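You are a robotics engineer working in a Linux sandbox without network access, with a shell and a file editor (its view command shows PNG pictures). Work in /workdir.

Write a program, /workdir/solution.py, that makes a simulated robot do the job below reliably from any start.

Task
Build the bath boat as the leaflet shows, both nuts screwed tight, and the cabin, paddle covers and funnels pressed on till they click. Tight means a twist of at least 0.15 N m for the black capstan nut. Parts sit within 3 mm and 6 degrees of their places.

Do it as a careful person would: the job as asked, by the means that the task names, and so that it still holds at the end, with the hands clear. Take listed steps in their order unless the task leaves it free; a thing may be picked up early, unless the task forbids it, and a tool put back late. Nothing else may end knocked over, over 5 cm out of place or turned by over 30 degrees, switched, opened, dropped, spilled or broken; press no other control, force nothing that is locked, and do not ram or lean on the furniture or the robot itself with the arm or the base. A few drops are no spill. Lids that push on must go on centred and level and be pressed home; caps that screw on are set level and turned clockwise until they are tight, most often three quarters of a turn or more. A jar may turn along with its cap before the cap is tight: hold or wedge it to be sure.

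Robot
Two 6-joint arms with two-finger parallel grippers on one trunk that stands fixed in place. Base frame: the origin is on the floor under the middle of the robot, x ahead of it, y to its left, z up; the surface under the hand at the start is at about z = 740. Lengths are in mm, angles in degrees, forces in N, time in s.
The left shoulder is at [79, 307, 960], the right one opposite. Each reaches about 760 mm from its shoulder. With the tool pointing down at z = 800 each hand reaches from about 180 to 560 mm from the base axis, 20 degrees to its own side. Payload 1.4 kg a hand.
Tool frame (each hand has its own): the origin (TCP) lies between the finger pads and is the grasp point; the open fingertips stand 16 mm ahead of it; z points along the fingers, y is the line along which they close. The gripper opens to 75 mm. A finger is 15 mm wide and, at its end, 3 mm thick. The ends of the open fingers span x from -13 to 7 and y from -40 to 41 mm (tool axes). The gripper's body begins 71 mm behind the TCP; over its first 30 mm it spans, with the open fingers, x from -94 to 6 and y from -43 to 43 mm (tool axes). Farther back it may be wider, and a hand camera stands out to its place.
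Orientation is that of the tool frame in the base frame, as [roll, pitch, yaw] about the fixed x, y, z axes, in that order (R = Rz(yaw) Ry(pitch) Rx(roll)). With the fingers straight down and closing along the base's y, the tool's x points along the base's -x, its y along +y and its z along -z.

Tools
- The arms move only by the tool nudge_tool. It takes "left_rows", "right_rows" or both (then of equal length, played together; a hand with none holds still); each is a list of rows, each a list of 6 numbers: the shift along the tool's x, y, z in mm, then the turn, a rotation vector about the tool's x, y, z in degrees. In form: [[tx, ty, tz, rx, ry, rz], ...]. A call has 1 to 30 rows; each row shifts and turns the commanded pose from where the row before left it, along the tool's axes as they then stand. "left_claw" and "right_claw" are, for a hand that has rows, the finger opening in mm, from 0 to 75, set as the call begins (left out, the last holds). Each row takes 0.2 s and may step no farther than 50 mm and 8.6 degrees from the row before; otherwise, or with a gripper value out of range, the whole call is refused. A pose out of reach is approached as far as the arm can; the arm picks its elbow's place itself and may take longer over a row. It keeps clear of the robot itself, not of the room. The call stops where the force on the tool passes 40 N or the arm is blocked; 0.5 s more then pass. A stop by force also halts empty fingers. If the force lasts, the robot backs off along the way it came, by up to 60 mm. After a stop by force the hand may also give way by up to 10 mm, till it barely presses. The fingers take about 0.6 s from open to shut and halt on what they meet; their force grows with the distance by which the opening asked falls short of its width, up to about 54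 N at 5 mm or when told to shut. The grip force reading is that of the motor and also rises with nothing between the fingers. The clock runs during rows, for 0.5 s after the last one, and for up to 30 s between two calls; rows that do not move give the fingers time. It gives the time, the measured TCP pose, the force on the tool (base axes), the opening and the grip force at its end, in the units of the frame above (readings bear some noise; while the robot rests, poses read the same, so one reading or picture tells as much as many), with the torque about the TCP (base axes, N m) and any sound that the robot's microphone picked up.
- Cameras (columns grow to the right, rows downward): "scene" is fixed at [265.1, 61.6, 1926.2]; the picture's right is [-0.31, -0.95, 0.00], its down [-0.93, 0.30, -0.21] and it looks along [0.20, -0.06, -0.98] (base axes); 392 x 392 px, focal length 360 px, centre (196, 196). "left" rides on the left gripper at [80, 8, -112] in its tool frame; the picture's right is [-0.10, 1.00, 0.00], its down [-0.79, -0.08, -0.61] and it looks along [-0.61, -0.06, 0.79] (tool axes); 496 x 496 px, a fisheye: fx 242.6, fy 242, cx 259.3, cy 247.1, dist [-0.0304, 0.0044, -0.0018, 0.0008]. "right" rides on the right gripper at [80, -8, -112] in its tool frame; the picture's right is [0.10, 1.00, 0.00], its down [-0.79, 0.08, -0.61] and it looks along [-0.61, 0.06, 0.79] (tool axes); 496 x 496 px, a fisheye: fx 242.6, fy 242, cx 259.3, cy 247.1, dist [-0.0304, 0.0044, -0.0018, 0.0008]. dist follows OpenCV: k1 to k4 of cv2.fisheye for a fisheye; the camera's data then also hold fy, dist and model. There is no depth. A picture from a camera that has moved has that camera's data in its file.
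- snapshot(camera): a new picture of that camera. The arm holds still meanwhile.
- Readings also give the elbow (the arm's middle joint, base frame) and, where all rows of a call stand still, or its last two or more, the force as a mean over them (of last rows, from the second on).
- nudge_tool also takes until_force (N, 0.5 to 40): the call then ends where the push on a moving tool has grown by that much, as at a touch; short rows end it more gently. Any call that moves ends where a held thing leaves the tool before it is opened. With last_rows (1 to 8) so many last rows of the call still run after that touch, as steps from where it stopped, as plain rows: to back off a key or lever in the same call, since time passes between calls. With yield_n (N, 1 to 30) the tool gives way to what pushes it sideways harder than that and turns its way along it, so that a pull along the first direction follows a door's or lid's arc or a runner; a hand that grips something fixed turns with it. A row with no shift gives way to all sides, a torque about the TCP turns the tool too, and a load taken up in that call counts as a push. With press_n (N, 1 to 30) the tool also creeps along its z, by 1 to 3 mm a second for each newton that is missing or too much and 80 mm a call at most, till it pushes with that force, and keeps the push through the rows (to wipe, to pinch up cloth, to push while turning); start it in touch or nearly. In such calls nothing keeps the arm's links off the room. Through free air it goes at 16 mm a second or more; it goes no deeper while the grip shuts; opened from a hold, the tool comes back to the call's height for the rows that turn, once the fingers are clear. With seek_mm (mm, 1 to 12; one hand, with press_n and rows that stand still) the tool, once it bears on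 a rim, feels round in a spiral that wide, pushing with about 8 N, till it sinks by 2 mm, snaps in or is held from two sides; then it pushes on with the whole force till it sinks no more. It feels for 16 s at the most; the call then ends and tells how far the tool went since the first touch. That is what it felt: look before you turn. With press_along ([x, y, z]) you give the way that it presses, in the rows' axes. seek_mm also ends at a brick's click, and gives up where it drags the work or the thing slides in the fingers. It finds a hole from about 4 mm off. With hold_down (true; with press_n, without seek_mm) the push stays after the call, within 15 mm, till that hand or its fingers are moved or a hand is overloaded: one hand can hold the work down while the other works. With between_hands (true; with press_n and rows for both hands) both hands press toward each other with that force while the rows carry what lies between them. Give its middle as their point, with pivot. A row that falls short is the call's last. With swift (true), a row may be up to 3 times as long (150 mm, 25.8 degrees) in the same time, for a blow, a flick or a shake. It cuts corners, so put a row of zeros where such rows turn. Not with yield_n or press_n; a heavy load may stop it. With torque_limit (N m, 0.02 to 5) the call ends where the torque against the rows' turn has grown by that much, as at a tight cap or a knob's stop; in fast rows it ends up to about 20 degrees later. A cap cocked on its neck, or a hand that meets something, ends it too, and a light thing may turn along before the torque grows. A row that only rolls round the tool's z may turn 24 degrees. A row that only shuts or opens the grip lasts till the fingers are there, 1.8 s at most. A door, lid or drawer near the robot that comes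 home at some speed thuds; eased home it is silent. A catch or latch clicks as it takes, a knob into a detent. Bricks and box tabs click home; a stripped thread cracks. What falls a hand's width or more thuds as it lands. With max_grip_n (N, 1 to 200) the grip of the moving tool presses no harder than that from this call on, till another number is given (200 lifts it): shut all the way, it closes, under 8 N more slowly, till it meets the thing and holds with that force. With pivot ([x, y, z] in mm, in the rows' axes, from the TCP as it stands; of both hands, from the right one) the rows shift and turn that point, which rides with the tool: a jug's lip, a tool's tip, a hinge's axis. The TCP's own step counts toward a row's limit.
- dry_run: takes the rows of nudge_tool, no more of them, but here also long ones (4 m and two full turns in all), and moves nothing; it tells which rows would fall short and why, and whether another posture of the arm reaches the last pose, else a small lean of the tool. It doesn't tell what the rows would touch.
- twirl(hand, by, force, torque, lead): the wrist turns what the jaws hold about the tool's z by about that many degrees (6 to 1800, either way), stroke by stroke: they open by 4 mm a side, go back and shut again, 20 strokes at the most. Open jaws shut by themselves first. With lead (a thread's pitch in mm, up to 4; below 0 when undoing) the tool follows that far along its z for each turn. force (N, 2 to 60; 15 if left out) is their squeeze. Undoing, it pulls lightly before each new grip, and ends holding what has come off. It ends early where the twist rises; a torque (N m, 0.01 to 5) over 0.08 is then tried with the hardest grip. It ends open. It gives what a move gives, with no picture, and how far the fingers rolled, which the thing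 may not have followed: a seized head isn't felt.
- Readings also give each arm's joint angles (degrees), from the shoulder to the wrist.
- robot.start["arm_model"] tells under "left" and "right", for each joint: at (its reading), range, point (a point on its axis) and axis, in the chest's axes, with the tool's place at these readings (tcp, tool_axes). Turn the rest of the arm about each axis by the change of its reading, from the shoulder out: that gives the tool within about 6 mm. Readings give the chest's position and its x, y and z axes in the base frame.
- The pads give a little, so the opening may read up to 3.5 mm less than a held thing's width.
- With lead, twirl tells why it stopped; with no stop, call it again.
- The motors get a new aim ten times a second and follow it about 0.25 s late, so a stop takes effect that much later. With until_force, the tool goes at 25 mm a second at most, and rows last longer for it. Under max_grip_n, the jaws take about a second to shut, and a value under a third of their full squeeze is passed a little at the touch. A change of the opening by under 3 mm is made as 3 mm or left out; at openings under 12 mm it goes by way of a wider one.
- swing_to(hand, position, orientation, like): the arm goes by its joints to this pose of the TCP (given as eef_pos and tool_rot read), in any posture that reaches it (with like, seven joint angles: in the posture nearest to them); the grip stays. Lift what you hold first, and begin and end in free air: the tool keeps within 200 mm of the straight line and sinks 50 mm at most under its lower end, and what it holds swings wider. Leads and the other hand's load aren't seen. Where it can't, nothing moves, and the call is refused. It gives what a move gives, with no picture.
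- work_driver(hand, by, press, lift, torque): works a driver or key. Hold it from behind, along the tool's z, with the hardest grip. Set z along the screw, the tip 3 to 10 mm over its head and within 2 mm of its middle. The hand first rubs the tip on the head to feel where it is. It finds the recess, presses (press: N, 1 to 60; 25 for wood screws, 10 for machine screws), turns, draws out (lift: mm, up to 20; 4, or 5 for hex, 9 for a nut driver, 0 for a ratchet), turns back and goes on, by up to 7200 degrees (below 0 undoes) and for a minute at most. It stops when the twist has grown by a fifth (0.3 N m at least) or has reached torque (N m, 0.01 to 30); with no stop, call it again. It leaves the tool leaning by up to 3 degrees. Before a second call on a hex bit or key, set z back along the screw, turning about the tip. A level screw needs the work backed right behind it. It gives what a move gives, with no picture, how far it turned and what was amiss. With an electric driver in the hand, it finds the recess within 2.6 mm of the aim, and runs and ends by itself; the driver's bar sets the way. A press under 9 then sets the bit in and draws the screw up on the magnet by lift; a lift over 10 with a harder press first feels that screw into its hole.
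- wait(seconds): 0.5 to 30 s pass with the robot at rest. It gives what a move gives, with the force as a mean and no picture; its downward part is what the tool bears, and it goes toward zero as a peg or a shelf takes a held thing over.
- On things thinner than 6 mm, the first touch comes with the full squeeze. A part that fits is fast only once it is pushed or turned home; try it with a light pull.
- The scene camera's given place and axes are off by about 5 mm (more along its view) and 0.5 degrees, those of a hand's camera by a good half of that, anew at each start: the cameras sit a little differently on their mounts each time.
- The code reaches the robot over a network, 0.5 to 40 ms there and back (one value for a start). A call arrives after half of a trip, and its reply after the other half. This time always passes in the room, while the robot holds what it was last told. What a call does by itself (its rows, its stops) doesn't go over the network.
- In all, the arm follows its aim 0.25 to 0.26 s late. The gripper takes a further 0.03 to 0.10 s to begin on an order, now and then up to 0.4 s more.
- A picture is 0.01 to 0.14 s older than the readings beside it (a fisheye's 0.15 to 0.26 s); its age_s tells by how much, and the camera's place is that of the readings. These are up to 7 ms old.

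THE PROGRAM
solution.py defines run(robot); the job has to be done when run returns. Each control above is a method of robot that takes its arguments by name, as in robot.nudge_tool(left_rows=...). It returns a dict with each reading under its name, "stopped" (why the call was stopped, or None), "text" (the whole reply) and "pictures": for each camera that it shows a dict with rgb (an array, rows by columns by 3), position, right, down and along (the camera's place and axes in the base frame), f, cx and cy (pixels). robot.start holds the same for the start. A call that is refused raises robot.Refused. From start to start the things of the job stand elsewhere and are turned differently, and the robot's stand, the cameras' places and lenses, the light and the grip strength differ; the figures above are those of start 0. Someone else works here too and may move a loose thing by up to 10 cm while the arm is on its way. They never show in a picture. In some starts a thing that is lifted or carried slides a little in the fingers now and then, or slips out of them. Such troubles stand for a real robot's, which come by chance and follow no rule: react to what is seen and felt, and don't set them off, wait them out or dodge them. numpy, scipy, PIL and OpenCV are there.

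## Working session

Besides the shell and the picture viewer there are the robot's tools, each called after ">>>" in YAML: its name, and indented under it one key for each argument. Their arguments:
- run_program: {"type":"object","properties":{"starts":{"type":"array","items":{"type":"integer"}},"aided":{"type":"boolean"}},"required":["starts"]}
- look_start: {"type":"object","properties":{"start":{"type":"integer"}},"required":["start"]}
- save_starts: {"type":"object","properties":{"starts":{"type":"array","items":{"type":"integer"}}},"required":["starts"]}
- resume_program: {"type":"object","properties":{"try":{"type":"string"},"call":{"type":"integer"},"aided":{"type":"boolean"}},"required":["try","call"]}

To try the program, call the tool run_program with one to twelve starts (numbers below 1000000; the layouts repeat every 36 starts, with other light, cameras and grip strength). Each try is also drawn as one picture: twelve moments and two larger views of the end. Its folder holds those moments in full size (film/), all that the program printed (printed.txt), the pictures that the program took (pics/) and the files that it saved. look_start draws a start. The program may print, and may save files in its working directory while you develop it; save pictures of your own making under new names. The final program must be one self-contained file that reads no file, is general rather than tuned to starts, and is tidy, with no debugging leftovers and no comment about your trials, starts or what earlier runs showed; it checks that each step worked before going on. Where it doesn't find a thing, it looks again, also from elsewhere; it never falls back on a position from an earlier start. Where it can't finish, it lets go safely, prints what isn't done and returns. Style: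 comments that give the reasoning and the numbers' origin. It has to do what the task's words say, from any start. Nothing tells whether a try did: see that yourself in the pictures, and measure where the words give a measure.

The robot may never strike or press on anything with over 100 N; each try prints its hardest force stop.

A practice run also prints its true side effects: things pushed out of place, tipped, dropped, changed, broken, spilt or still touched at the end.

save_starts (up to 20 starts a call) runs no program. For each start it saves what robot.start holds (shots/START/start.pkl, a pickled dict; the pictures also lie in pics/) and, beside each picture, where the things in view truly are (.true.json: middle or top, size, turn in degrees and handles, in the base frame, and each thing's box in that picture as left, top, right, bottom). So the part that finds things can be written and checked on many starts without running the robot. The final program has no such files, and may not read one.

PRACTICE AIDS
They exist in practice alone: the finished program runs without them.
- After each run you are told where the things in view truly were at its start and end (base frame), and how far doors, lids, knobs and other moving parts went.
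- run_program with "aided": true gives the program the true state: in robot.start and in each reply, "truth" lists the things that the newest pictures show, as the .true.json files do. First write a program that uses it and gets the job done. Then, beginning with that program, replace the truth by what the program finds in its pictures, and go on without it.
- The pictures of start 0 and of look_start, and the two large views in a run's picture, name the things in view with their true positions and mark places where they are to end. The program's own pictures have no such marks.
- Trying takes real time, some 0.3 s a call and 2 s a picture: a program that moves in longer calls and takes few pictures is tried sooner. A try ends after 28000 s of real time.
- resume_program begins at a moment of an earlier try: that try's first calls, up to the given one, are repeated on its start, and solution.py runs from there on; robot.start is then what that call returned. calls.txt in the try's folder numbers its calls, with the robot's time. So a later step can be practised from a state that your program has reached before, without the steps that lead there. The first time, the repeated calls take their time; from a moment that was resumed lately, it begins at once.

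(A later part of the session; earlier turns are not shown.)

```bash
cd /workdir && cat src/i_hands.py
```

```text
from h_plan import *

# ------------------------------------------------------------------ handling

SQUEEZE = 30   # N: holds the heaviest part ten times over, and is harmless to hard plastic
PITCH = 1.25   # of the posts' M8 thread
TIGHT = 0.27   # N m: the 0.15 asked for, and more than the joints' friction can add to the reading


class Hands:
    """Takes, lays down and fits parts, aiming by the hand's own camera."""

    def __init__(self, world, table, boat):
        self.world, self.table, self.boat = world, table, boat

    def use(self, arm, aim=None):
        """Only one arm works at a time; the other waits, raised, on its own side."""
        for other in self.world.arms:
            rest, other.aimed = PARKED + [12 * other.sign, 0, 0, 0, 0, 0], None
            if other is not arm and np.abs(other.q - rest).max() > 5:
                travel(other, self.table.relief(), other.pose_at(rest))
        if arm:
            arm.aimed = aim

    # ---- looking

    def see(self, arm, *things):
        """Take a picture and fit these things in it, in this order. Returns the fits of those that were found."""
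        world, found = self.world, {}
        picture = world.look(arm)
        for thing in things:
            if thing.holder:
                world.jostle([thing], 0.15, 0.3)
                upsets = [world.sliding([thing], 3, 8), world.sliding([thing], 6, 25)]
            elif thing not in self.boat:
                upsets = [world.sliding([thing], 8, 10)]
            else:
                upsets = [] if set(found) & set(self.boat) else [world.sliding(self.boat, 8, 4)]
            fit = world.observe(picture, thing, 0.38, upsets)
            if fit:
                found[thing] = fit
        return found

    def landmarks(self, base):
        """The big parts of the boat, and the base; the deck first, as it hides most of the hull."""
        return sorted((thing for thing in self.boat if thing is base or thing.name in ('hull', 'deck', 'roof')),
                      key=lambda thing: thing.name != 'deck')

    def sees_boat(self, arm, base):
        """Look at the held part and the boat. Whether enough of the boat showed to aim by."""
        fits = self.see(arm, *[arm.held] * bool(arm.held), *self.landmarks(base))
        return sum(fit.length for thing, fit in fits.items() if thing in self.boat) > 150

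    def approach(self, arm, T, base, claw=None):
        """Go to a pose over the boat, and make sure where the boat is."""
        back = 50 * unit(T[:3, 0] * [-1, -1, 0])
        for pose in (T, shift(*back) @ raised(T, 25)):   # from there, a big part in the hand doesn't hide it
            travel(arm, self.table.relief(), pose, claw)
            self.world.jostle(self.boat, 2, 0.7)
            if self.sees_boat(arm, base):
                return
        self.landmarks(None)[0].lost = True
        raise Setback('the boat is not where it was')

    def misfit(self, arm, thing, slot, base):
        """Look at a part on the boat. Returns how far it is off its seat, in mm and degrees, or None if it isn't seen."""
        world = self.world
        seats = slot.T @ thing.symmetries
        seat = seats[np.argmax(((base.T @ seats)[:, :3, :3] * thing.T[:3, :3]).sum((1, 2)))]
        world.tie(thing, base, base.T @ seat, [0.7, 0.7, 3, 2, 2, 1.5])
        world.jostle(self.boat, 1, 0.4)
        if thing not in self.see(arm, *[other for other in self.landmarks(base) if other is not thing], thing):
            return None
        print('   misfit', twist_to(base.T @ seat, thing.T))   # dbg
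        return np.linalg.norm(twist_to(base.T @ seat, thing.T).reshape(2, 3), axis=1)

    # ---- taking and laying down

    def close_in(self, arm, thing, tool, claw):
        """Come near a thing on the table, looking at it from two distances. tool gives the pose for a distance."""
        self.use(arm, tool(0))
        travel(arm, self.table.relief(), tool(BACK_OFF), claw)
        for back in (BACK_OFF, 18):
            arm.settle(tool(back), back / 5, turn_tolerance=3)
            self.world.jostle([thing], 1.5, 1.5)
            if not self.see(arm, thing):
                thing.lost = True
                raise Setback(f'the {thing.name} is not where it was')

    def pick(self, thing, hold):
        arm, world = hold.arm, self.world

        def tool(back):
            middle = apply(thing.T, hold.middle)
            return shift(*middle) @ turn(z=hold.skew) @ shift(*-middle) @ thing.T @ hold.pose @ shift(z=-back)
        self.close_in(arm, thing, tool, hold.width + 16 + abs(hold.skew) / 3)
        arm.settle(tool(0), 1.2, turn_tolerance=1.5, tries=3)
        T = inv(arm.pose()) @ thing.T
        arm.grip(0, max_grip_n=SQUEEZE)
        if not max(hold.width - 5, 1.5) < arm.opening < hold.width + 2 + abs(hold.skew) / 3:
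            world.jostle([thing], 4, 8)
            raise Setback(f'the fingers missed the {thing.name}')
        # The fingers centre the pinch between them and turn it square to themselves.
        middle = apply(T, hold.middle)
        closing = T[:3, :3] @ hold.pose[:3, 1]
        square = frame(rot(unit(np.cross(closing, [0, 1, 0])) * angle_between(closing, [0, 1, 0])))
        pinch = middle * [1, 0, 1]
        world.place(thing, shift(*pinch) @ square @ shift(*-middle) @ T, [1.5, 0.5, 1, 1, 1.5, 1.5], arm, pinch)
        arm.held, arm.pinch, arm.span, arm.planned = thing, pinch, arm.opening, hold
        arm.step_to(raised(arm.pose(), 35), learn=False, speed=0.2)
        self.see(arm, thing)

    def let_go(self, arm):
        """Book the held thing as standing where it is now."""
        thing, arm.held = arm.held, None
        self.world.place(thing, thing.pose(), LYING)

    def release(self, arm, play):
        self.let_go(arm)
        arm.grip(arm.opening + 2 + play)
        arm.step_to(arm.pose() @ shift(z=-BACK_OFF), learn=False, speed=0.25)
        arm.swing(arm.command)

    def put_down(self, thing, T):
        arm = thing.holder
        self.use(arm, T @ inv(thing.T))
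        travel(arm, self.table.relief(), raised(arm.aimed, 20))
        self.see(arm, thing)
        arm.settle(raised(T, 5) @ inv(thing.T), 2.5, turn_tolerance=2)
        arm.step_to(raised(T, -2.5) @ inv(thing.T), learn=False, speed=0.1)
        self.release(arm, 14)
        self.world.place(thing, laid_flat(thing, thing.T), LYING)
        thing.lost = not self.see(arm, thing)

    def tow(self, thing):
        """Slide a thing along with 5 N on its top: the rubber fingertips grip it far better than the table does."""
        arm, touch, way = self.table.tow(thing)
        self.close_in(arm, thing, lambda back: thing.T @ touch @ shift(z=-back), 40)
        arm.grip(0)
        arm.settle(thing.T @ touch, 1.5, tries=2)
        arm.push(arm.command, 5)
        arm.sweep(shift(*way) @ arm.pose(), force=5)
        self.world.place(thing, shift(*way) @ thing.T, LYING)
        arm.step_to(raised(arm.pose(), 45), learn=False, speed=0.25)
        thing.lost = True

    # ---- fitting

    def insert(self, thing, slot, base, symmetry):
        """Slide a held part onto its place.

        The parts have about 0.6 mm of play, and the arm lands as far off from stroke to stroke.
        So it tries with a light touch till the part sinks; rubbing or pressing would drag the boat.
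        """
        arm, world = thing.holder, self.world

        def seat():
            return base.T @ slot.T @ symmetry

        def tool(height):
            return raised(seat(), height) @ inv(thing.T)

        def offset():   # under load, the arm bends and reads too low
            return thing.pose()[:3, 3] - seat()[:3, 3] + 0.4 * max(arm.force[2], 0) * UP
        self.use(arm, tool(0))
        self.approach(arm, tool(slot.depth + 15), base)
        aims = np.mgrid[-3:3.1:0.25, -3:3.1:0.25].reshape(2, -1).T
        chance, lead = (1 + (aims ** 2).sum(1)) ** -2.0, None   # of the part being truly centred when it seems to be there
        for attempt in range(25):
            aim = aims[np.argmax(chance)]
            new, way = arm.come_down(shift(*aim) @ tool(slot.depth + 3), lead)
            lead = new if lead is None else lead + (new - lead) / min(attempt + 1, 3)
            self.sees_boat(arm, base)
            print('   hover', aim, offset() - slot.depth * UP, twist_to(seat(), thing.pose())[3:], arm.force)   # dbg
            if np.linalg.norm(offset()[:2] - aim) > 1.3:
                continue
            chance *= 1 - 0.6 * np.exp(-0.5 * ((aims - offset()[:2]) ** 2).sum(1) / 0.55 ** 2)
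            arm.go_on(offset()[2] - slot.depth + 5.5, way)
            print('   down', offset() - slot.depth * UP, arm.force)   # dbg
            if offset()[2] < slot.depth - 2.3:
                break
            world.jostle(self.boat, 0.3, 0.1)
        else:
            raise Setback(f'the {thing.name} does not go on')
        for _ in range(5):
            if offset()[2] > slot.thread + 1.5 and arm.force[2] < 7:
                arm.go_on(min(offset()[2] - slot.thread + 2, 14), 0)
                print('   home', offset(), arm.force)   # dbg
        if arm.force[2] > 4:   # or the hand would spring down as it lets go
            arm.swing(arm.q)

    def screw(self, nut, slot, base):
        """Turn a nut down its post, stroke by stroke, till it is tight.

        The hand presses down meanwhile: unweighted, the boat would turn along at 0.06 N m.
        """
        world, seat = self.world, base.T @ slot.T
        gap = np.clip(nut.T[2, 3] - seat[2, 3], 0, slot.thread)

        def tool(yaw, height=0.0):   # the fingertips reach to 6 mm from the nut's underside
            return frame(about(2, yaw) @ DOWN, apply(base.T @ slot.T, (0, 0, gap + 22 + height)))
        # The longest stroke that an arm has room for, with 20 degrees to spare; it spans whole ribs of the nut.
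        costs = np.array([hold_costs(arm, self.table.relief(without=nut), tool(np.arange(0, 360, 5)), 36) for arm in world.arms])
        costs = np.array([np.max([np.roll(costs, k, axis=1) for k in range(9 * ribs + 5)], axis=0) + 12 / ribs for ribs in (1, 2, 3, 4)])
        if np.isinf(costs.min()):
            raise Setback(f'no hand stands upright over the {nut.name}')
        ribs, which, k = np.unravel_index(np.argmin(costs), costs.shape)
        arm, start, stroke = world.arms[which], 5 * k, 45 * (ribs + 1)
        print('   screw', arm.side, start, stroke, costs.min(), gap)   # dbg
        self.use(arm)
        self.approach(arm, tool(start, 25), base, 40)
        for _ in range(3600 // stroke):
            arm.settle(tool(start), 1.5, tries=3)
            arm.follow([arm.command] * 2 + [arm.q + arm.spring(arm.q, 10)], claw=0, max_grip_n=SQUEEZE)
            if abs(arm.opening - 26) > 4:
                raise Setback(f'the fingers missed the {nut.name}')
            try:
                arm.sweep(frame(tool(start - stroke), arm.pose()[:3, 3] - PITCH * stroke / 360 * UP), -stroke, 10, torque_limit=0.15)
                tight = False
            except Setback:
                tight = self.tighten(arm)
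            turned = wrap(start - heading(-arm.pose()[:, 0]) - 100) + 100
            print('   stroke', round(turned), arm.force, arm.torque, arm.opening, arm.pose()[:3, 3] - tool(0)[:3, 3])   # dbg
            gap = 0 if tight else max(gap - PITCH * turned / 360, 0)
            world.tie(nut, base, raised(base.T @ slot.T, gap), [0.2] * 6)
            if tight:
                arm.grip(40)
                arm.step_to(raised(arm.pose(), 45), learn=False, speed=0.25)
                world.jostle(self.boat, 3, 3)
                return arm
            arm.sweep(tool(start, 3), turned, claw=40)
            world.jostle(self.boat, 3, 2)
            self.sees_boat(arm, base)
        raise Setback(f'the {nut.name} does not get tight')

    def tighten(self, arm):
        """Wind on in small steps. The twist must show both in the reading and in how far the last joint trails."""
        arm.follow([arm.command, arm.q + arm.spring(arm.q, 15)], claw=0, max_grip_n=200)
        T, start = arm.pose(), arm.q - arm.joints_for(arm.pose())
        for angle in range(3, 25, 3):
            q = start + arm.joints_for(twisted(T, np.r_[0, 0, 0, -angle * UP]))
            arm.follow([q + arm.spring(q, 15 + angle / 4)])
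            twist = min(arm.torque[2], ((arm.command - arm.q - DEAD_BAND) * STIFFNESS)[5])
            print('   tighten', angle, round(twist, 2), arm.torque[2], arm.force)   # dbg
            if twist > TIGHT or angle >= 9 and twist < 0.08:
                break
        arm.swing(arm.q)
        return twist > TIGHT

    def press(self, thing, spot, forces):
        """Press on a spot with shut fingertips, harder and harder, till it clicks. Returns the arm, and whether it did."""
        relief, arms = self.table.relief(), self.world.arms
        T = np.array([self.table.touches(arm, apply(thing.T, spot), 30) for arm in arms])
        costs = np.array([hold_costs(arm, relief, raised(poses, 4), 0) for arm, poses in zip(arms, T)]) + 16 * (1 + T[..., 2, 2])
        if np.isinf(costs.min()):
            raise Setback(f'no hand gets at the {thing.name}')
        which, k = np.unravel_index(np.argmin(costs), costs.shape)
        arm, offset = arms[which], T[which, k, :3, 3] - apply(thing.T, spot)

        def tool(height):
            return frame(T[which, k], apply(thing.T, spot) + offset + height * UP)
        self.use(arm, tool(0))
        self.approach(arm, tool(25), thing, 40)
        arm.grip(0)
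        way = arm.come_down(tool(3))[1]
        self.sees_boat(arm, thing)
        if np.linalg.norm(twist_to(arm.pose(), tool(3))[:2]) > 1.5:
            way = arm.come_down(tool(3), arm.command - arm.q)[1]
        arm.go_on(8, way)
        touch, clicks = arm.command, arm.clicks
        for force in forces:
            arm.push(touch, force)
            print('   pushed', arm.side, force, apply(arm.pose(), (0, 0, 16)) - apply(thing.T, spot), arm.force)   # dbg
            if arm.clicks > clicks:
                break
        arm.push(touch, 0)
        arm.step_to(tool(45), learn=False, speed=0.25)
        arm.grip(50)
        return arm, arm.clicks > clicks

    def regroup(self):
        """After a setback: note what didn't work, and get the hand clear."""
        for arm in self.world.arms:
            if arm.held and arm.opening < 1.5:
                arm.held.lost = True
                self.let_go(arm)
            if arm.aimed is not None:
                arm.failed.append(arm.aimed)
            if arm.pose()[2, 3] < TABLE_Z + 160:
                arm.swing(arm.q)
                if not arm.held:
                    arm.grip(arm.opening + 12)
                arm.follow(np.clip(arm.joints_for(raised(arm.pose() @ shift(z=-15), 20)[None]), LOWEST, HIGHEST), speed=0.2)
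```

```bash
cd /workdir && cat src/j_job.py src/g_motion.py
```

```text
from i_hands import *

# ----------------------------------------------------------------------- job

# Survey poses of the left hand (the right one's are mirrored): x, y, z, the way it faces, its tilt forward.
LOOKOUTS = ((400, 170, 970, -20, 18), (330, 130, 950, -15, 0), (340, 340, 950, 5, 0), (420, 390, 940, 40, 22),
            (520, 350, 920, 5, 30), (500, 140, 920, -10, 30))
ALLOWED = (3, 6)   # mm and degrees by which a part may be off its place


class Job:
    def __init__(self, robot):
        self.robot, self.things = robot, kit()
        self.world = World(robot, self.things)
        self.part = {thing.name: thing for thing in self.things}
        self.pictures = []

    def lookout(self, arm, k):
        x, y, z, facing, tilt = LOOKOUTS[k]
        return arm.joints_for(shift(x, arm.sign * y, z) @ turn(z=arm.sign * facing) @ turn(y=180 - tilt))

    def park(self, arm):
        arm.follow([PARKED + [12 * arm.sign, 0, 0, 0, 0, 0]], claw=75)

    def glance(self, arm, q):
        """Go to q, take a picture and calibrate on the fingers and the hull."""
        world, hull = self.world, self.part['hull']
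        arm.follow(q)
        picture = world.look(arm)
        self.pictures.append(picture)
        world.observe(picture)
        if hull.T is None:
            for score, T in sightings(world, [picture], hull)[:1]:
                if score > 0.45:
                    world.place(hull, shift(T[0, 3], T[1, 3], TABLE_Z) @ turn(z=heading(T[:, 0])), [25, 25, 0.1, 0.05, 0.05, 6])
        if hull.T is not None:
            world.observe(picture, hull)

    def calibrate(self, arm):
        visited, home = [arm.q], self.lookout(arm, 0)
        for k in range(8):
            target = apply(self.part['hull'].T, [60 * (k % 3 - 1), 0, 20])
            T = viewpoints(arm, target, (330, 260)[k % 2])
            x, y, z = np.concatenate([apply(T, BODY_POINTS), fingers_at(T, 75)], axis=1).T
            # The room isn't known yet, but this box over the middle of the table is free.
            options = arm.joints_for(T[((x > SHELF) & (x < 620) & (np.abs(y) < 480) & (z > TABLE_Z + 110)).all(0)])
            if len(options):
                apart = np.linalg.norm((options[:, None] - visited) * [1, 1, 1, 1, 1, 0.4], axis=2).min(1)
                visited.append(options[np.argmax(apart)])
                self.glance(arm, [home, visited[-1]])
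        arm.follow([home])

    def survey(self):
        for arm in self.world.arms:
            arm.swing(PARKED + [12 * arm.sign, 0, 0, 0, 0, 0])
        doubt = self.world.P.copy()
        for arm in self.world.arms:
            for k in range(len(LOOKOUTS)):
                self.glance(arm, [self.lookout(arm, k)])
            self.calibrate(arm)
            self.park(arm)
        # The first pictures were fitted from a poor guess, so start the filter anew from where it has got to.
        hull = self.part['hull']
        for _ in range(2):
            self.world.P = doubt.copy()
            self.world.loosen(hull, [25, 25, 0.1, 0.05, 0.05, 6])
            self.world.review(self.pictures[::-1], [None, hull])

    def take_stock(self):
        """Find all parts in the survey's pictures. The small pale ones come last: they resemble patches of the cabin."""
        world, part = self.world, self.part
        pale = [part['ballast bar'], part['wheelhouse']]
        assign(world, self.pictures, [thing for thing in self.things if thing.T is None and thing.colours and thing not in pale])
        assign(world, self.pictures, pale)
        if part['wheels'].T is not None and part['mast'].T is not None:
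            wheels, mast = part['wheels'].middle(), part['mast'].middle()
            T = shift(*wheels[:2], TABLE_Z) @ turn(z=heading(mast - wheels) - heading(SOCKET))
            world.place(part['holder'], T, LYING)
            plate = footprint(part['holder'], T)
            for thing in self.things:   # what overlaps the holder's plate may lean on it
                if thing.T is not None and thing.stands is thing.rests and thing.pinches:
                    if min(gap_to(plate, corner) for corner in apply(thing.T, thing.shape.corners)) < 2:
                        world.loosen(thing, [0, 0, 4, 8, 8, 0])
        world.review(self.pictures, [thing for thing in self.things if thing.T is not None and thing.colours])
        for thing in self.things:
            thing.lost = thing.T is None and bool(thing.colours)
            if thing.stands is not thing.rests:   # from now on it may also lie on the table
                thing.stands = thing.stands + thing.rests
        self.table = Table(world, self.pictures)
        self.boat, self.grips, self.pictures = [part['hull']], {}, []
        self.hands = Hands(world, self.table, self.boat)

    def views_of(self, place, distance):
        """Three views of a place for a free hand: the steepest, and two from other sides."""
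        relief, views = self.table.relief(), []
        for arm in sorted(self.world.arms, key=lambda arm: np.linalg.norm(place - arm.shoulder) + 300 * bool(arm.held)):
            T = viewpoints(arm, place, distance)
            T = T[relief.admits(arm, T) & (relief.over(fingers_at(T, 75), 14) > (90 if arm.held else 25))]
            sights = unit((T @ arm.mount)[:, :3, 3] - place)
            merit = sights[:, 2].copy()
            while len(T) and len(views) < 3:
                k = np.argmax(merit)
                views.append((arm, T[k]))
                merit -= np.maximum(0.5 - np.linalg.norm(sights - sights[k], axis=1), 0)
        return views

    def find(self, thing):
        """Look for a thing that isn't where it was: first around there, then all over the table."""
        world, pictures = self.world, []
        was = {other: other.T for other in (self.boat if thing in self.boat else [thing])}
        views = [] if thing.T is None else self.views_of(np.r_[thing.middle()[:2], TABLE_Z], 290)
        views += [(arm, arm.pose_at(self.lookout(arm, k))) for arm in world.arms for k in range(len(LOOKOUTS))]
        for arm, T in views:
            self.hands.use(arm)
            travel(arm, self.table.relief(), T, None if arm.held else 75)
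            pictures.append(world.look(arm))
            if len(pictures) > 1:
                for other in was:
                    other.T = None
                assign(world, pictures, [thing], lambda place: self.table.room[cells(place)])
                thing.lost = thing.T is None
                for other, T in was.items():
                    if thing.lost:
                        other.T = T
                    elif other is not thing:
                        world.tie(other, thing, thing.T @ inv(was[thing]) @ T, [0.3] * 6)
                if not thing.lost:
                    return
        raise Setback(f'the {thing.name} is nowhere to be seen')

    def fetch(self, thing, goal):
        """Get the thing into a hand that can bring it to its goal. Returns the symmetry it will get there with."""
        if thing.shape not in self.grips:
            self.grips[thing.shape] = Grips(thing)
        for _ in range(6):
            if thing.lost:
                self.find(thing)
            route = Route(self.table, thing, self.grips[thing.shape], goal)
            if not thing.holder:
                hold = route.first_hold()
                if np.isinf(hold.cost):
                    self.hands.tow(thing)
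                    continue
                self.hands.pick(thing, hold)
            T, symmetry = route.next_stop()
            if symmetry is not None:
                return symmetry
            self.hands.put_down(thing, T)
            if goal is None:
                return None
        raise Setback(f'the {thing.name} gets no nearer to its place')

    def moor(self):
        """Set the hull where both hands can work on it."""
        hull = self.part['hull']
        if not hull.holder:
            self.berth, blocking = self.table.berth(hull, [self.part['holder'], self.part['deck']])
            for thing in [arm.held for arm in self.world.arms if arm.held] + blocking:
                self.fetch(thing, None)
        if self.berth is not None:
            self.fetch(hull, self.berth)
            self.hands.put_down(hull, self.berth)

    def inspect(self, arm, thing, slot, base):
        """How far a part is off its seat. If it doesn't show there from any side, it has to be found."""
        misfit = self.hands.misfit(arm, thing, slot, base)
        for arm, T in self.views_of(thing.middle(), 200) if misfit is None else ():
            self.hands.use(arm)
            travel(arm, self.table.relief(), T, 75)
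            misfit = self.hands.misfit(arm, thing, slot, base)
            if misfit is not None:
                break
        if misfit is None:
            self.boat.remove(thing)
            thing.lost = True
            raise Setback(f'the {thing.name} is not on the boat')
        return misfit

    def mount(self, slot):
        thing, base, hands, arm = self.part[slot.part], self.part[slot.base], self.hands, None
        if thing not in self.boat:
            symmetry = self.fetch(thing, base.T @ slot.T)
            arm, clicks = thing.holder, thing.holder.clicks
            hands.insert(thing, slot, base, symmetry)
            self.boat.append(thing)
            hands.release(arm, 8)
            if slot.spot and arm.clicks > clicks:
                return
        if slot.thread:
            arm = hands.screw(thing, slot, base)
        misfit = self.inspect(arm or self.world.arms[0], thing, slot, base)
        if slot.spot and (misfit < (6, 6)).all():
            if not hands.press(thing, slot.spot, (10, 18, 25, 31, 35))[1]:
                raise Setback(f'the {thing.name} does not click')
            self.world.tie(thing, base, frame(thing.T, (base.T @ slot.T)[:3, 3]), [0.3] * 6)
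        elif (misfit > ALLOWED).any():
            self.boat.remove(thing)
            raise Setback(f'the {thing.name} does not sit right')

    def persist(self, step, *arguments):
        """Carry out a step; after a setback, see how things stand and go on from there."""
        for attempt in range(7):
            try:
                if attempt:
                    self.hands.regroup()
                for thing in self.boat:
                    if thing.lost:
                        self.find(thing)
                return step(*arguments)
            except Setback as setback:
                reason = setback
                print('  SETBACK', reason)   # dbg
        raise reason
from f_search import *

# -------------------------------------------------------------------- motion

SHELF = 145     # the hand keeps this far ahead, off the shelf under the robot's chest
CELL, CORNER, GRID = 2.0, np.array([100.0, -760.0]), (400, 760)   # the map of the table


def finger_points():
    """Points all over the shut fingers, closest together near their tips."""
    z = np.array([16, 13, 10, 6, 2, -3, -8, -14, -20, -27, -34, -41, -49, -57, -68.0])
    sections = np.array(FINGER)[::-1]
    back, front, thick = (np.interp(z, sections[:, 0], sections[:, k]) for k in (1, 2, 3))
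    return np.vstack([np.c_[back + a * (front - back), side * (0.01 + b * thick), z]
                      for side in (1, -1) for a in (0, 0.33, 0.67, 1) for b in (0, 1)])


def body_points():
    """Points on the gripper's body and on its camera, which stands out by 15 mm beyond its lens."""
    def skin(low, high, step):
        grid = np.stack(np.meshgrid(*[np.linspace(a, b, int((b - a) / step) + 2) for a, b in zip(low, high)]), -1).reshape(-1, 3)
        return grid[((grid == low) | (grid == high)).any(1)]
    camera = apply(shift(80, 0, -112) @ turn(y=-37.7), skin((-17, -28, -25), (17, 28, 5), 20))
    return np.vstack([skin((-94, -46, -205), (8, 46, -71), 30), camera])


FINGER_POINTS, BODY_POINTS = finger_points(), body_points()


def fingers_at(T, opening):
    """The fingers' points for a stack of poses, with one opening or one for each."""
    spread = np.sign(FINGER_POINTS[:, 1:2]) * np.reshape(opening, (-1, 1, 1)) / 2
    return apply(T, FINGER_POINTS) + spread * T[:, None, :3, 1]


def cells(points):
    index = np.rint((points[..., :2] - CORNER) / CELL).astype(int)
    return np.clip(index[..., 0], 0, GRID[0] - 1), np.clip(index[..., 1], 0, GRID[1] - 1)


def grown(image, mm):
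    size = 2 * int(mm / CELL) + 1
    return cv2.dilate(image, cv2.getStructuringElement(cv2.MORPH_ELLIPSE, (size, size)))


def convex_region(points):
    mask = np.zeros(GRID, np.uint8)
    return cv2.fillConvexPoly(mask, cv2.convexHull(np.stack(cells(points)[::-1], -1).astype(np.int32)), 1)


def depth_in(mask):
    """How far each cell lies inside a region, in mm."""
    return CELL * cv2.distanceTransform(mask.astype(np.uint8), cv2.DIST_L2, 5)


class Relief:
    """The heights of these things over the table's map; endless outside the room."""

    def __init__(self, things, room):
        self.height = np.full(GRID, TABLE_Z, np.float32)
        for thing in things:
            i, j = cells(apply(thing.T, thing.shape.corners))
            i, j = np.mgrid[i.min():i.max() + 1, j.min():j.max() + 1].reshape(2, -1)
            eye, R = thing.middle() + 1e5 * UP, thing.T[:3, :3]
            rays = unit(np.c_[CORNER + CELL * np.c_[i, j], 0 * i + TABLE_Z] - eye)
            top = eye[2] + rays[:, 2] * thing.shape.cast(apply(inv(thing.T), eye), rays @ R, UP @ R)[0]
            self.height[i, j] = np.maximum(self.height[i, j], top)
        self.room, self.grown = room, {mm: grown(self.height, mm) for mm in (2, 6, 14)}

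    def over(self, points, margin):
        """The least height of each set of points over whatever lies within the margin beside them."""
        return (points[..., 2] - self.grown[margin][cells(points)]).min(-1)

    def admits(self, arm, T):
        """For a stack of poses: whether the gripper's body is clear of things, walls and the other hand."""
        points = apply(T, BODY_POINTS)
        inside = self.room[cells(points)] & (points[..., 0] > SHELF) & (arm.sign * points[..., 1] > -260)
        return inside.all(-1) & (self.over(points, 14) > 5)


def travel(arm, relief, goal, claw=None):
    """Go to a pose: up as far as the things along the way call for, across by the joints, and down."""
    start, end = arm.q, arm.joints_for(goal)
    count = int(np.abs((end - start) * [1, 1, 1, 1, 1, 0.6]).max() / 3.5) + 2
    T = arm.pose_at(np.linspace(start, end, count))
    points = [apply(T, BODY_POINTS), fingers_at(T, arm.opening)]
    if arm.held:
        points.append(apply(T @ arm.held.T, np.vstack([arm.held.shape.skeleton, arm.held.shape.corners])))
    points = np.concatenate(points, axis=1)
    lowest, lack = points[..., 2].min(1), 20 - relief.over(points, 14)
    lift = np.maximum((lowest + lack).max() - lowest, 0) * (lack.max() > 0)
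    T[1:-1, 0, 3] += np.maximum(SHELF + 60 - points[1:-1, :, 0].min(1), 0)

    def upright(pose, height):
        return [raised(pose, h) for h in np.linspace(0, height, int(height / 20) + 2)]
    poses = upright(T[0], lift[0])[1:] + [raised(*pair) for pair in zip(T[1:-1], lift[1:-1])] + upright(T[-1], lift[-1])[::-1]
    arm.follow(np.clip(arm.joints_for(np.array(poses)), LOWEST, HIGHEST), claw, speed=0.7 if arm.held else 1.0)


def viewpoints(arm, target, distance, count=800):
    """Tool poses from which the camera sees the target from that distance, just beyond the fingertips."""
    pitch, side, roll = np.random.default_rng(0).uniform((130, -30, -100), (200, 30, 100), (count, 3)).T
    R = about(2, heading(target - arm.shoulder) + 0 * roll) @ about(1, pitch) @ about(0, side) @ about(2, roll)
    T = frame(R, target - R @ apply(arm.mount, distance * unit([0, -0.4, 1])))
    return T[arm.margin(arm.joints_for(T)) > 4]
```

```bash
cd /workdir && cat src/d_arm.py src/e_world.py
```

```text
from a_geometry import *

# ----------------------------------------------------------------------- arm
# Link lengths and joint ranges are those of robot.start["arm_model"]. The joints are yaw, shoulder,
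# elbow, wrist pitch, wrist yaw and roll, with the right arm's signs for both arms.

UPPER_ARM, FOREARM, CRANK, WRIST = 264.0, 252.2, 13.76, 74.0
WRIST_TO_TCP = np.array([44.0, 0.0, 166.0])
DOWN = np.diag([-1.0, 1.0, -1.0])
# Inside the ranges by some degrees; the elbow also keeps off straight, and off folding the hand onto the arm.
LOWEST, HIGHEST = np.array([-100, -40, 30, -85, 8, -115]), np.array([100, 112, 148, 85, 172, 115])
STIFFNESS = np.array([1.4, 1.4, 1.4, 0.175, 0.175, 0.175])   # N m per degree: the readings while pressing
DEAD_BAND = np.array([0.17, 0.75, 0.6, 0.65, 0.55, 0.35])   # degrees by which friction holds each joint back
YAW_PLAY = 0.17   # degrees by which the arm trails its yaw motor, as the hand's camera shows
PARKED = np.array([0.0, -8, 95, 80, 90, 0])


class Setback(Exception):
    """A step didn't come out as planned; the caller looks again and starts it anew."""


class Arm:
    """One arm. Joint readings are called q; pose() and the moves use true poses, by way of the calibration."""

    def __init__(self, robot, side):
        self.robot, self.side, self.sign = robot, side, 1 if side == 'left' else -1
        model, chest = robot.start['arm_model'][side], np.array(robot.start['chest position'])
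        self.shoulder = chest + [model['point'][0][0], model['point'][0][1], model['point'][1][2]]
        # Six joint offsets, then the sag of the links in degrees per 100 mm of lever; the World refines them.
        self.calibration = np.array([0, 0, 0, 0, 0, 0, 0.1, 0.3, 0.4, 0.8, 1.2])
        self.base = np.array([0, 0, 0, 0, -0.9, 0.0])   # the twist by which the whole arm stands off, at the shoulder
        self.wobble = np.zeros(6)   # what the calibration leaves unexplained at the present pose
        self.lag = np.array([[0.3, 0.7, 0.5, 0.55, 0.45, 0.3]] * 2)   # friction's dead band, backward and forward
        self.play, self.travelled, self.clicks = 0.0, 0.0, 0
        self.held, self.pinch, self.span, self.planned = None, None, None, None
        self.aimed, self.failed = None, []   # the pose at which it works now, and those at which that went wrong
        self.q = self.inverse(self.read_pose(robot.start))
        self.read(robot.start)
        self.command = self.q
        picture = robot.start['pictures'][side]
        axes = Rotation.from_matrix(np.c_[picture['right'], picture['down'], picture['along']]).as_matrix()
        self.mount = inv(self.read_pose(robot.start)) @ frame(axes, picture['position'])

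    # ---- kinematics

    def chain(self, q):
        """The tool's pose, and a point on and the direction of each joint's axis."""
        Z, pitch = about(2, q[..., 0]), q[..., 1] + q[..., 2] + q[..., 3]
        points = [self.shoulder + 0 * Z[..., 0], self.shoulder + 20 * Z[..., 0]]
        for length, angle in ((UPPER_ARM, q[..., 1]), (FOREARM, q[..., 1] + q[..., 2] - CRANK), (WRIST, pitch)):
            points.append(points[-1] + length * (Z @ about(1, angle))[..., 2])
        wrist = Z @ about(1, pitch)
        R = wrist @ about(0, q[..., 4] - 90) @ about(2, q[..., 5])
        axes = [Z[..., 2], Z[..., 1], Z[..., 1], Z[..., 1], wrist[..., 0], R[..., 2]]
        return frame(R, points[-1] + R @ WRIST_TO_TCP), np.stack(points + points[-1:], -2), np.stack(axes, -2)

    def forward(self, q):
        return self.chain(q)[0]

    def inverse(self, T):
        """Joints for a pose or a stack of poses. Out of reach, the elbow comes out straight."""
        R = T[..., :3, :3]
        W = T[..., :3, 3] - R @ WRIST_TO_TCP - self.shoulder
        yaw = np.arctan2(W[..., 1], W[..., 0]) / RAD
        R = about(2, -yaw) @ R
        pitch = np.arctan2(R[..., 0, 2], R[..., 2, 2]) % (2 * np.pi)
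        out, up = np.hypot(W[..., 0], W[..., 1]) - 20 - WRIST * np.sin(pitch), W[..., 2] - WRIST * np.cos(pitch)
        bend = np.arccos(np.clip((out ** 2 + up ** 2 - UPPER_ARM ** 2 - FOREARM ** 2) / (2 * UPPER_ARM * FOREARM), -1, 1))
        shoulder = (np.arctan2(out, up) - np.arctan2(FOREARM * np.sin(bend), UPPER_ARM + FOREARM * np.cos(bend))) / RAD
        elbow = bend / RAD + CRANK
        return np.stack([yaw, shoulder, elbow, pitch / RAD - shoulder - elbow, 90 - np.arcsin(R[..., 1, 2].clip(-1, 1)) / RAD,
                         np.arctan2(R[..., 1, 0], R[..., 1, 1]) / RAD], -1)

    def jacobian(self, q, point=None):
        """The twist of the TCP (or of a point that rides with the tool) per degree of each joint."""
        T, points, axes = self.chain(q)
        return np.vstack([cross(axes, (T[:3, 3] if point is None else point) - points).T * RAD, axes.T])

    def error_terms(self, q):
        """The matrix that turns the calibration into true minus read joint angles."""
        T, points, axes = self.chain(q)
        hand = T[..., :3, 3] - T[..., :3, :3] @ [44.0, 0, 120]
        moments = -cross(axes, hand[..., None, :] - points)[..., 2] / 100
        terms = np.zeros(q.shape + (11,))
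        terms[..., :6] = np.eye(6)
        terms[..., 1, 7] = UPPER_ARM * np.sin(q[..., 1] * RAD) / 100
        for joint, column in ((1, 6), (2, 8), (3, 9), (4, 10)):
            terms[..., joint, column] = moments[..., joint]
        return terms

    def true_joints(self, q):
        return q + self.error_terms(q) @ self.calibration

    def footing(self):
        return twisted(shift(*self.shoulder), self.base) @ shift(*-self.shoulder)

    def pose_at(self, q):
        return self.footing() @ self.forward(self.true_joints(q))

    def joints_for(self, T):
        """The readings at which the tool truly is at T."""
        true = self.inverse(inv(self.footing()) @ T)
        q = true - self.error_terms(true) @ self.calibration
        return true - self.error_terms(q) @ self.calibration

    @staticmethod
    def margin(q):
        return np.minimum(q - LOWEST, HIGHEST - q).min(-1)

    def pose(self):
        return twisted(self.pose_at(self.q + self.play * np.eye(6)[0]), self.wobble)

    # ---- calls

    def read_pose(self, reply):
        return frame(Rotation.from_euler('xyz', reply[self.side + '_tool_rot'], degrees=True).as_matrix(),
                     reply[self.side + '_eef_pos'])

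    def read(self, reply):
        q = self.inverse(self.read_pose(reply))
        self.play = np.clip(self.play - (q - self.q)[0], -YAW_PLAY, YAW_PLAY)
        self.travelled += np.abs(q - self.q).max()
        self.q, self.opening, self.reply = q, reply[self.side + '_grip_width'], reply
        self.clicks += any(word in str(reply.get('heard')) for word in ('snap', 'click'))
        self.force = np.array(reply.get(self.side + '_mean force', reply[self.side + '_force']))
        self.torque = reply[self.side + '_torque']

    def swing(self, q):
        """Go by the joints. This sets the commanded pose outright, so it also brings my copy of it in step."""
        T = self.forward(q)
        try:
            self.read(self.robot.swing_to(hand=self.side, position=T[:3, 3].tolist(),
                                          orientation=Rotation.from_matrix(T[:3, :3]).as_euler('xyz', degrees=True).tolist()))
        except self.robot.Refused:
            return
        self.command = self.q if self.reply['stopped'] else q

    def follow(self, path, claw=None, speed=1.0, rest=2, **options):
        """Lead the command through a list of joint angles. Raises Setback if the robot cuts the call short.

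        The arm trails by 0.25 s and a picture is as old again, so the last rows stand still.
        """
        steps = [self.command]
        for q in list(path) + list(path[-1:]) * rest:
            a, n = steps[-1], 1
            while True:
                part = a + (q - a) * np.linspace(0, 1, n + 1)[:, None]
                T = self.forward(part)
                far = np.linalg.norm(np.diff(T[:, :3, 3], axis=0), axis=1).max() / 48
                turned = np.arccos(np.clip(((T[1:, :3, :3] * T[:-1, :3, :3]).sum((1, 2)).min() - 1) / 2, -1, 1)) / RAD / 8.3
                if max(far, turned) <= speed:
                    break
                n = max(n + 1, int(n * max(far, turned) / speed))
            steps += list(part[1:])
        T = self.forward(np.array(steps))
        rows = [np.r_[D[:3, 3], rotvec(D)].tolist() for D in (inv(a) @ b for a, b in zip(T, T[1:]))]
        if claw is not None:
            options[self.side + '_claw'] = float(np.clip(claw, 0, 75))
        for i in range(0, len(rows), 30):
            self.read(self.robot.nudge_tool(**{self.side + '_rows': rows[i:i + 30]}, **options))
            self.command = steps[min(i + 30, len(rows))]
            if self.reply['stopped']:
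                self.command = self.q
                raise Setback(self.reply['stopped'])
            if 'as far as the arm can' in self.reply['text']:
                self.command = self.q
                self.swing(self.q)
                raise Setback('the arm fell short')
            if self.held and self.opening < 1.5:
                raise Setback(f'the {self.held.name} slipped out of the fingers')
        lead = self.command - self.q
        if np.abs(np.array(steps)[:, 0] - self.q[0]).max() > 2:   # after a long way the last direction decides
            self.play = -YAW_PLAY * np.clip(lead[0] / 0.15, -1, 1)

    def spring(self, q, force):
        """By how much the command must lead the joints for the fingertips to press straight down.

        A command that merely went deeper would push sideways as well, since the wrist is the softest.
        """
        return self.jacobian(q, apply(self.forward(q), (0, 0, 16)))[2] / RAD * -force / 1000 / STIFFNESS

    def push(self, start, force):
        """Wind up to a force, from the command at which the tool touched."""
        self.follow(list(np.linspace(self.command, start + self.spring(self.q, force), 5)[1:]))

    def grip(self, opening, **options):
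        self.follow([self.command], claw=opening, rest=1, **options)

    # ---- moves

    def aim(self, T):
        """Like joints_for, but allowing for the wobble and the yaw's play: for goals close by."""
        q = self.joints_for(twisted(T, -self.wobble))
        way = q[0] - self.q[0] - self.play
        q[0] -= self.play if abs(way) < 0.04 else -YAW_PLAY * np.sign(way)
        return q

    def step_to(self, T, point=None, slack=0.15, learn=True, **options):
        """One straight move. Each joint that has to move is led by its dead band; the others are left alone."""
        here = self.pose()
        twist = twist_to(here, T)
        n = int(max(np.linalg.norm(twist[:3]) / 12, np.linalg.norm(twist[3:]) / 4)) + 1
        path = [self.aim(twisted(here, twist * (i + 1) / n)) for i in range(n)]
        if self.margin(np.array(path)).min() < -3:
            raise Setback('out of reach')
        worth = np.maximum(np.linalg.norm(self.jacobian(self.q, point)[:3], axis=0), 1.5)   # mm per degree
        start, before, lead, commands = self.q, self.q, self.command - self.q, []
        for q in path:
            moves = np.abs(q - before) * worth > slack
            lead = np.where(moves, np.where(q > before, self.lag[1], -self.lag[0]), lead)
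            before = np.where(moves, q, before)
            commands.append(before + lead)
        self.follow(commands, **options)
        if learn:   # a joint that was told to move ends at the edge of its dead band
            for j in np.flatnonzero(before != start):
                way = int(lead[j] > 0)
                seen = (self.command - self.q)[j] * np.sign(lead[j])
                self.lag[way, j] = np.clip(0.25 * self.lag[way, j] + 0.75 * seen, 0.1, 1.5)

    def come_down(self, T, lead=None):
        """Rise, and come down onto T with every joint dragged along at the edge of its dead band.

        lead is by how much the command was ahead of the joints after the last such stroke. Returns the new lead,
        and the way that each joint went.
        """
        q, above = (self.joints_for(twisted(raised(T, height), -self.wobble)) for height in (0, 6))
        way = np.where(np.abs(q - above) > 0.1, np.sign(q - above), [1, 1, 1, -1, -1, 1])
        q[0], above[0] = q[0] + YAW_PLAY * way[0], above[0] + YAW_PLAY * way[0]
        lead = way * DEAD_BAND if lead is None else lead
        top = above + lead - way * (2 * DEAD_BAND + 0.7)
        self.follow([top] * 2 + list(np.linspace(top, above + lead, 4)[1:]) + list(np.linspace(above, q, 4)[1:] + lead))
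        self.play = -YAW_PLAY * way[0]
        return self.command - self.q, way

    def go_on(self, drop, way):
        """Carry a stroke on downward. Joints that have no part in that get slack, so that they stay."""
        change = self.inverse(raised(self.forward(self.true_joints(self.q)), -drop)) - self.true_joints(self.q)
        slack = np.where(np.abs(change) < 0.1, -way * DEAD_BAND, 0)
        self.follow(list(self.command + slack + np.outer([1 / 3, 2 / 3, 1], change)))

    def sweep(self, T, angle=0.0, force=0.0, **options):
        """Go straight to T, turning by an angle about the vertical on the way, and pressing down till the end."""
        start = self.pose()
        twist = twist_to(start, frame(rot(-angle * UP) @ T[:3, :3], T[:3, 3]))
        path = self.joints_for(np.array([
            twisted(twisted(start, k * twist - self.wobble), np.r_[0, 0, 0, k * angle * UP])
            for k in np.linspace(0, 1, int(max(abs(angle) / 7.5, np.linalg.norm(twist[:3]) / 6)) + 2)]))
        lead, commands = 0.0, [self.command] * (2 if 'claw' in options else 0)
        for before, q in zip(path, path[1:]):
            lead = np.where(np.abs(q - before) > 0.05, np.sign(q - before) * DEAD_BAND, lead)
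            commands.append(q + lead + self.spring(q, force))
        self.follow(commands + [path[-1] + lead], rest=1, **options)

    def settle(self, T, tolerance=1.0, point=(0, 0, 10), turn_tolerance=1.0, tries=5):
        """Bring the tool to T, judged at a point given in the tool's frame."""
        goal = apply(T, point)
        for _ in range(tries):
            here = self.pose()
            miss = apply(here, point) - goal
            if (np.linalg.norm(miss * [1, 1, 0.6]) < tolerance
                    and np.linalg.norm(twist_to(here, T)[3:]) < turn_tolerance):
                return
            self.step_to(T, goal, slack=0.4 * tolerance)
from b_parts import *
from c_vision import *
from d_arm import *

# --------------------------------------------------------------------- world


class World:
    """A Kalman filter over the arms' calibration and the poses of all things.

    Every outline that is fitted in a picture refines the thing's pose and the arm's calibration
    together. The state is kept in the arms and things themselves; here lives its covariance.
    """

    WOBBLE = np.array([0.9, 0.9, 0.8, 0.2, 0.2, 0.2])        # what the arm model leaves over
    FIT_ERROR = np.array([0.15, 0.15, 0.4, 0.35, 0.35, 0.2])  # what blur and shading do to a fit, camera axes

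    def __init__(self, robot, things):
        self.robot, self.things = robot, things
        self.arms = [Arm(robot, side) for side in ('left', 'right')]
        spread = []
        for arm in self.arms:   # per arm: calibration, base, camera mount, wobble
            arm.states = np.split(len(spread) + np.arange(29), [11, 17, 23])
            spread += [1.5, 1.5, 1.5, 2.5, 2.5, 3.5, 0.2, 0.3, 0.3, 0.4, 0.5, 6, 6, 1, 0.4, 0.4, 0,
                       2.5, 2.5, 2.5, 0.2, 0.2, 0.2, *self.WOBBLE]
        for thing in things:
            thing.states = len(spread) + np.arange(6)
            spread += [0.0] * 6
        self.P = np.diag(np.square(spread))
        self.fingers, self.table = {}, {'left': TABLE_RGB, 'right': TABLE_RGB}

    # ---- bookkeeping

    def place(self, thing, T, spread, holder=None, pivot=None):
        """Set a thing's pose afresh, with the spread of its twist."""
        thing.T, thing.holder = T, holder
        self.P[thing.states] = self.P[:, thing.states] = 0
        self.loosen(thing, spread, pivot)

    def loosen(self, thing, spread, pivot=None):
        """Allow for a twist about the pivot, or about the thing's middle."""
        G = lever(thing.T[:3, 3] - (apply(thing.T, thing.shape.middle) if pivot is None else pivot)) * spread
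        self.P[np.ix_(thing.states, thing.states)] += G @ G.T

    def tie(self, thing, base, T, spread):
        """Set a thing's pose to one that shares the errors of the thing it sits on."""
        thing.T, thing.holder = T, None
        G = lever(T[:3, 3] - base.T[:3, 3])
        self.P[thing.states] = G @ self.P[base.states]
        self.P[:, thing.states] = self.P[:, base.states] @ G.T
        self.loosen(thing, spread)

    def sliding(self, things, mm, degrees):
        """The covariance of these things having slid as one: on the table, or between the fingers."""
        first, G = things[0], np.zeros((len(self.P), 6))
        pivot = first.holder.pinch if first.holder else first.middle()
        spread = np.repeat([mm, degrees], 3) * ([1, 0.1, 1, 0.15, 1, 0.15] if first.holder else [1, 1, 0, 0, 0, 1])
        for thing in things:
            G[thing.states] = lever(thing.T[:3, 3] - pivot) * spread
        return G @ G.T

    def jostle(self, things, mm, degrees):
        self.P += self.sliding(things, mm, degrees)

    def correct(self, change):
        for arm in self.arms:
            calibration, base, mount, wobble = (change[states] for states in arm.states)
            arm.calibration, arm.base, arm.wobble = arm.calibration + calibration, arm.base + base, arm.wobble + wobble
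            arm.mount = twisted(arm.mount, mount)
        for thing in self.things:
            if thing.T is not None:
                thing.T = twisted(thing.T, change[thing.states])

    # ---- seeing

    def look(self, arm):
        picture = Picture(self.robot.snapshot(camera=arm.side)['pictures'][arm.side], self.table[arm.side])
        self.table[arm.side] = picture.table
        opening = round(arm.opening)
        if opening not in self.fingers:
            self.fingers[opening] = hand_shapes(opening)
        picture.arm, picture.fingers, picture.q, picture.play = arm, self.fingers[opening], arm.q, arm.play
        self.renew_wobble(arm)
        picture.T = arm.pose() @ arm.mount
        return picture

    def renew_wobble(self, arm):
        """The wobble is forgotten over some five degrees of joint travel."""
        kept, states = min(np.exp(-arm.travelled / 5), 0.95), arm.states[3]
        arm.wobble, arm.travelled = arm.wobble * kept, 0.0
        self.P[states] *= kept
        self.P[:, states] *= kept
        self.P[states, states] += (1 - kept ** 2) * self.WOBBLE ** 2

    def review(self, pictures, things):
        """Go through earlier pictures again, as if the arms stood where they took them."""
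        now = [(arm.q, arm.play) for arm in self.arms]
        for picture in pictures:
            arm = picture.arm
            arm.q, arm.play, arm.travelled = picture.q, picture.play, np.inf
            self.renew_wobble(arm)
            picture.T = arm.pose() @ arm.mount
            for thing in things:
                self.observe(picture, thing)
        for arm, stand in zip(self.arms, now):
            (arm.q, arm.play), arm.travelled = stand, np.inf
            self.renew_wobble(arm)

    def bodies(self, picture, without=None):
        """All that may hide something in a picture, with poses in the camera's frame."""
        tool, base = inv(picture.arm.mount), inv(picture.T)
        return [(picture.fingers, tool), (HAND_BODY, tool)] + [
            (thing.shape, base @ thing.pose()) for thing in self.things if thing.T is not None and thing is not without]

    def sensitivity(self, arm, thing, T):
        """How the pose T of a thing in the arm's camera changes with the state. No thing: the fingers."""
        H, tool, to_camera = np.zeros((6, len(self.P))), arm.pose(), inv(arm.mount)
        place = apply(arm.mount, T[:3, 3])
        calibration, base, mount, wobble = arm.states
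        H[:, mount] = -both(to_camera) @ lever(place - arm.mount[:3, 3])
        if thing is not None and thing.holder is arm:
            H[:, thing.states] = both(to_camera)
        elif thing is not None:
            H[:, thing.states] = both(to_camera @ inv(tool))
            H[:, wobble] = -H[:, thing.states] @ lever(tool[:3, :3] @ place)
            H[:, base] = H[:, wobble] @ lever(tool[:3, 3] - arm.shoulder)
            H[:, calibration] = H[:, wobble] @ arm.jacobian(arm.true_joints(arm.q)) @ arm.error_terms(arm.q)
        return H

    def doubt(self, picture, T):
        """The covariance of where a known pose T appears in the picture, as far as it is due to the arm."""
        probe = self.things[0]
        H = self.sensitivity(picture.arm, probe, inv(picture.T) @ T)
        H[:, probe.states] = 0
        return H @ self.P @ H.T + np.diag(self.FIT_ERROR ** 2)

    def observe(self, picture, thing=None, enough=0.5, upsets=()):
        """Fit a thing (or the fingers) in the newest picture and learn from it. Returns the fit, if it is good.

        upsets are the covariances of mishaps; one is believed only if it makes for a clearly better fit.
        """
        arm = picture.arm
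        if thing is None:
            shape, T, others = picture.fingers, inv(arm.mount), [(HAND_BODY, inv(arm.mount))]
        else:
            shape, T, others = thing.shape, inv(picture.T) @ thing.pose(), self.bodies(picture, thing)
        H, options = self.sensitivity(arm, thing, T), []
        for k, upset in enumerate((0, *upsets)):
            S = H @ (self.P + upset) @ H.T + np.diag(self.FIT_ERROR ** 2)
            fit = search_pose(picture, shape, T, S, others)
            options.append((fit.score + 0.5 * fit.support - 0.1 * k, fit, S, self.P + upset))
            if fit.score > 0.7 and fit.support > 0.55:
                break
        _, fit, S, P = max(options, key=lambda option: option[0])
        self.last = fit
        if fit.score < enough or fit.support < 0.4 * enough or fit.length < 25:
            return None
        prior = np.linalg.inv(S)
        gain = P @ H.T @ prior
        self.correct(gain @ twist_to(T, fit.T))
        P = P - gain @ (S - np.linalg.inv(prior + fit.information)) @ gain.T
        self.P = (P + P.T) / 2
        picture.T = arm.pose() @ arm.mount
        return fit
```

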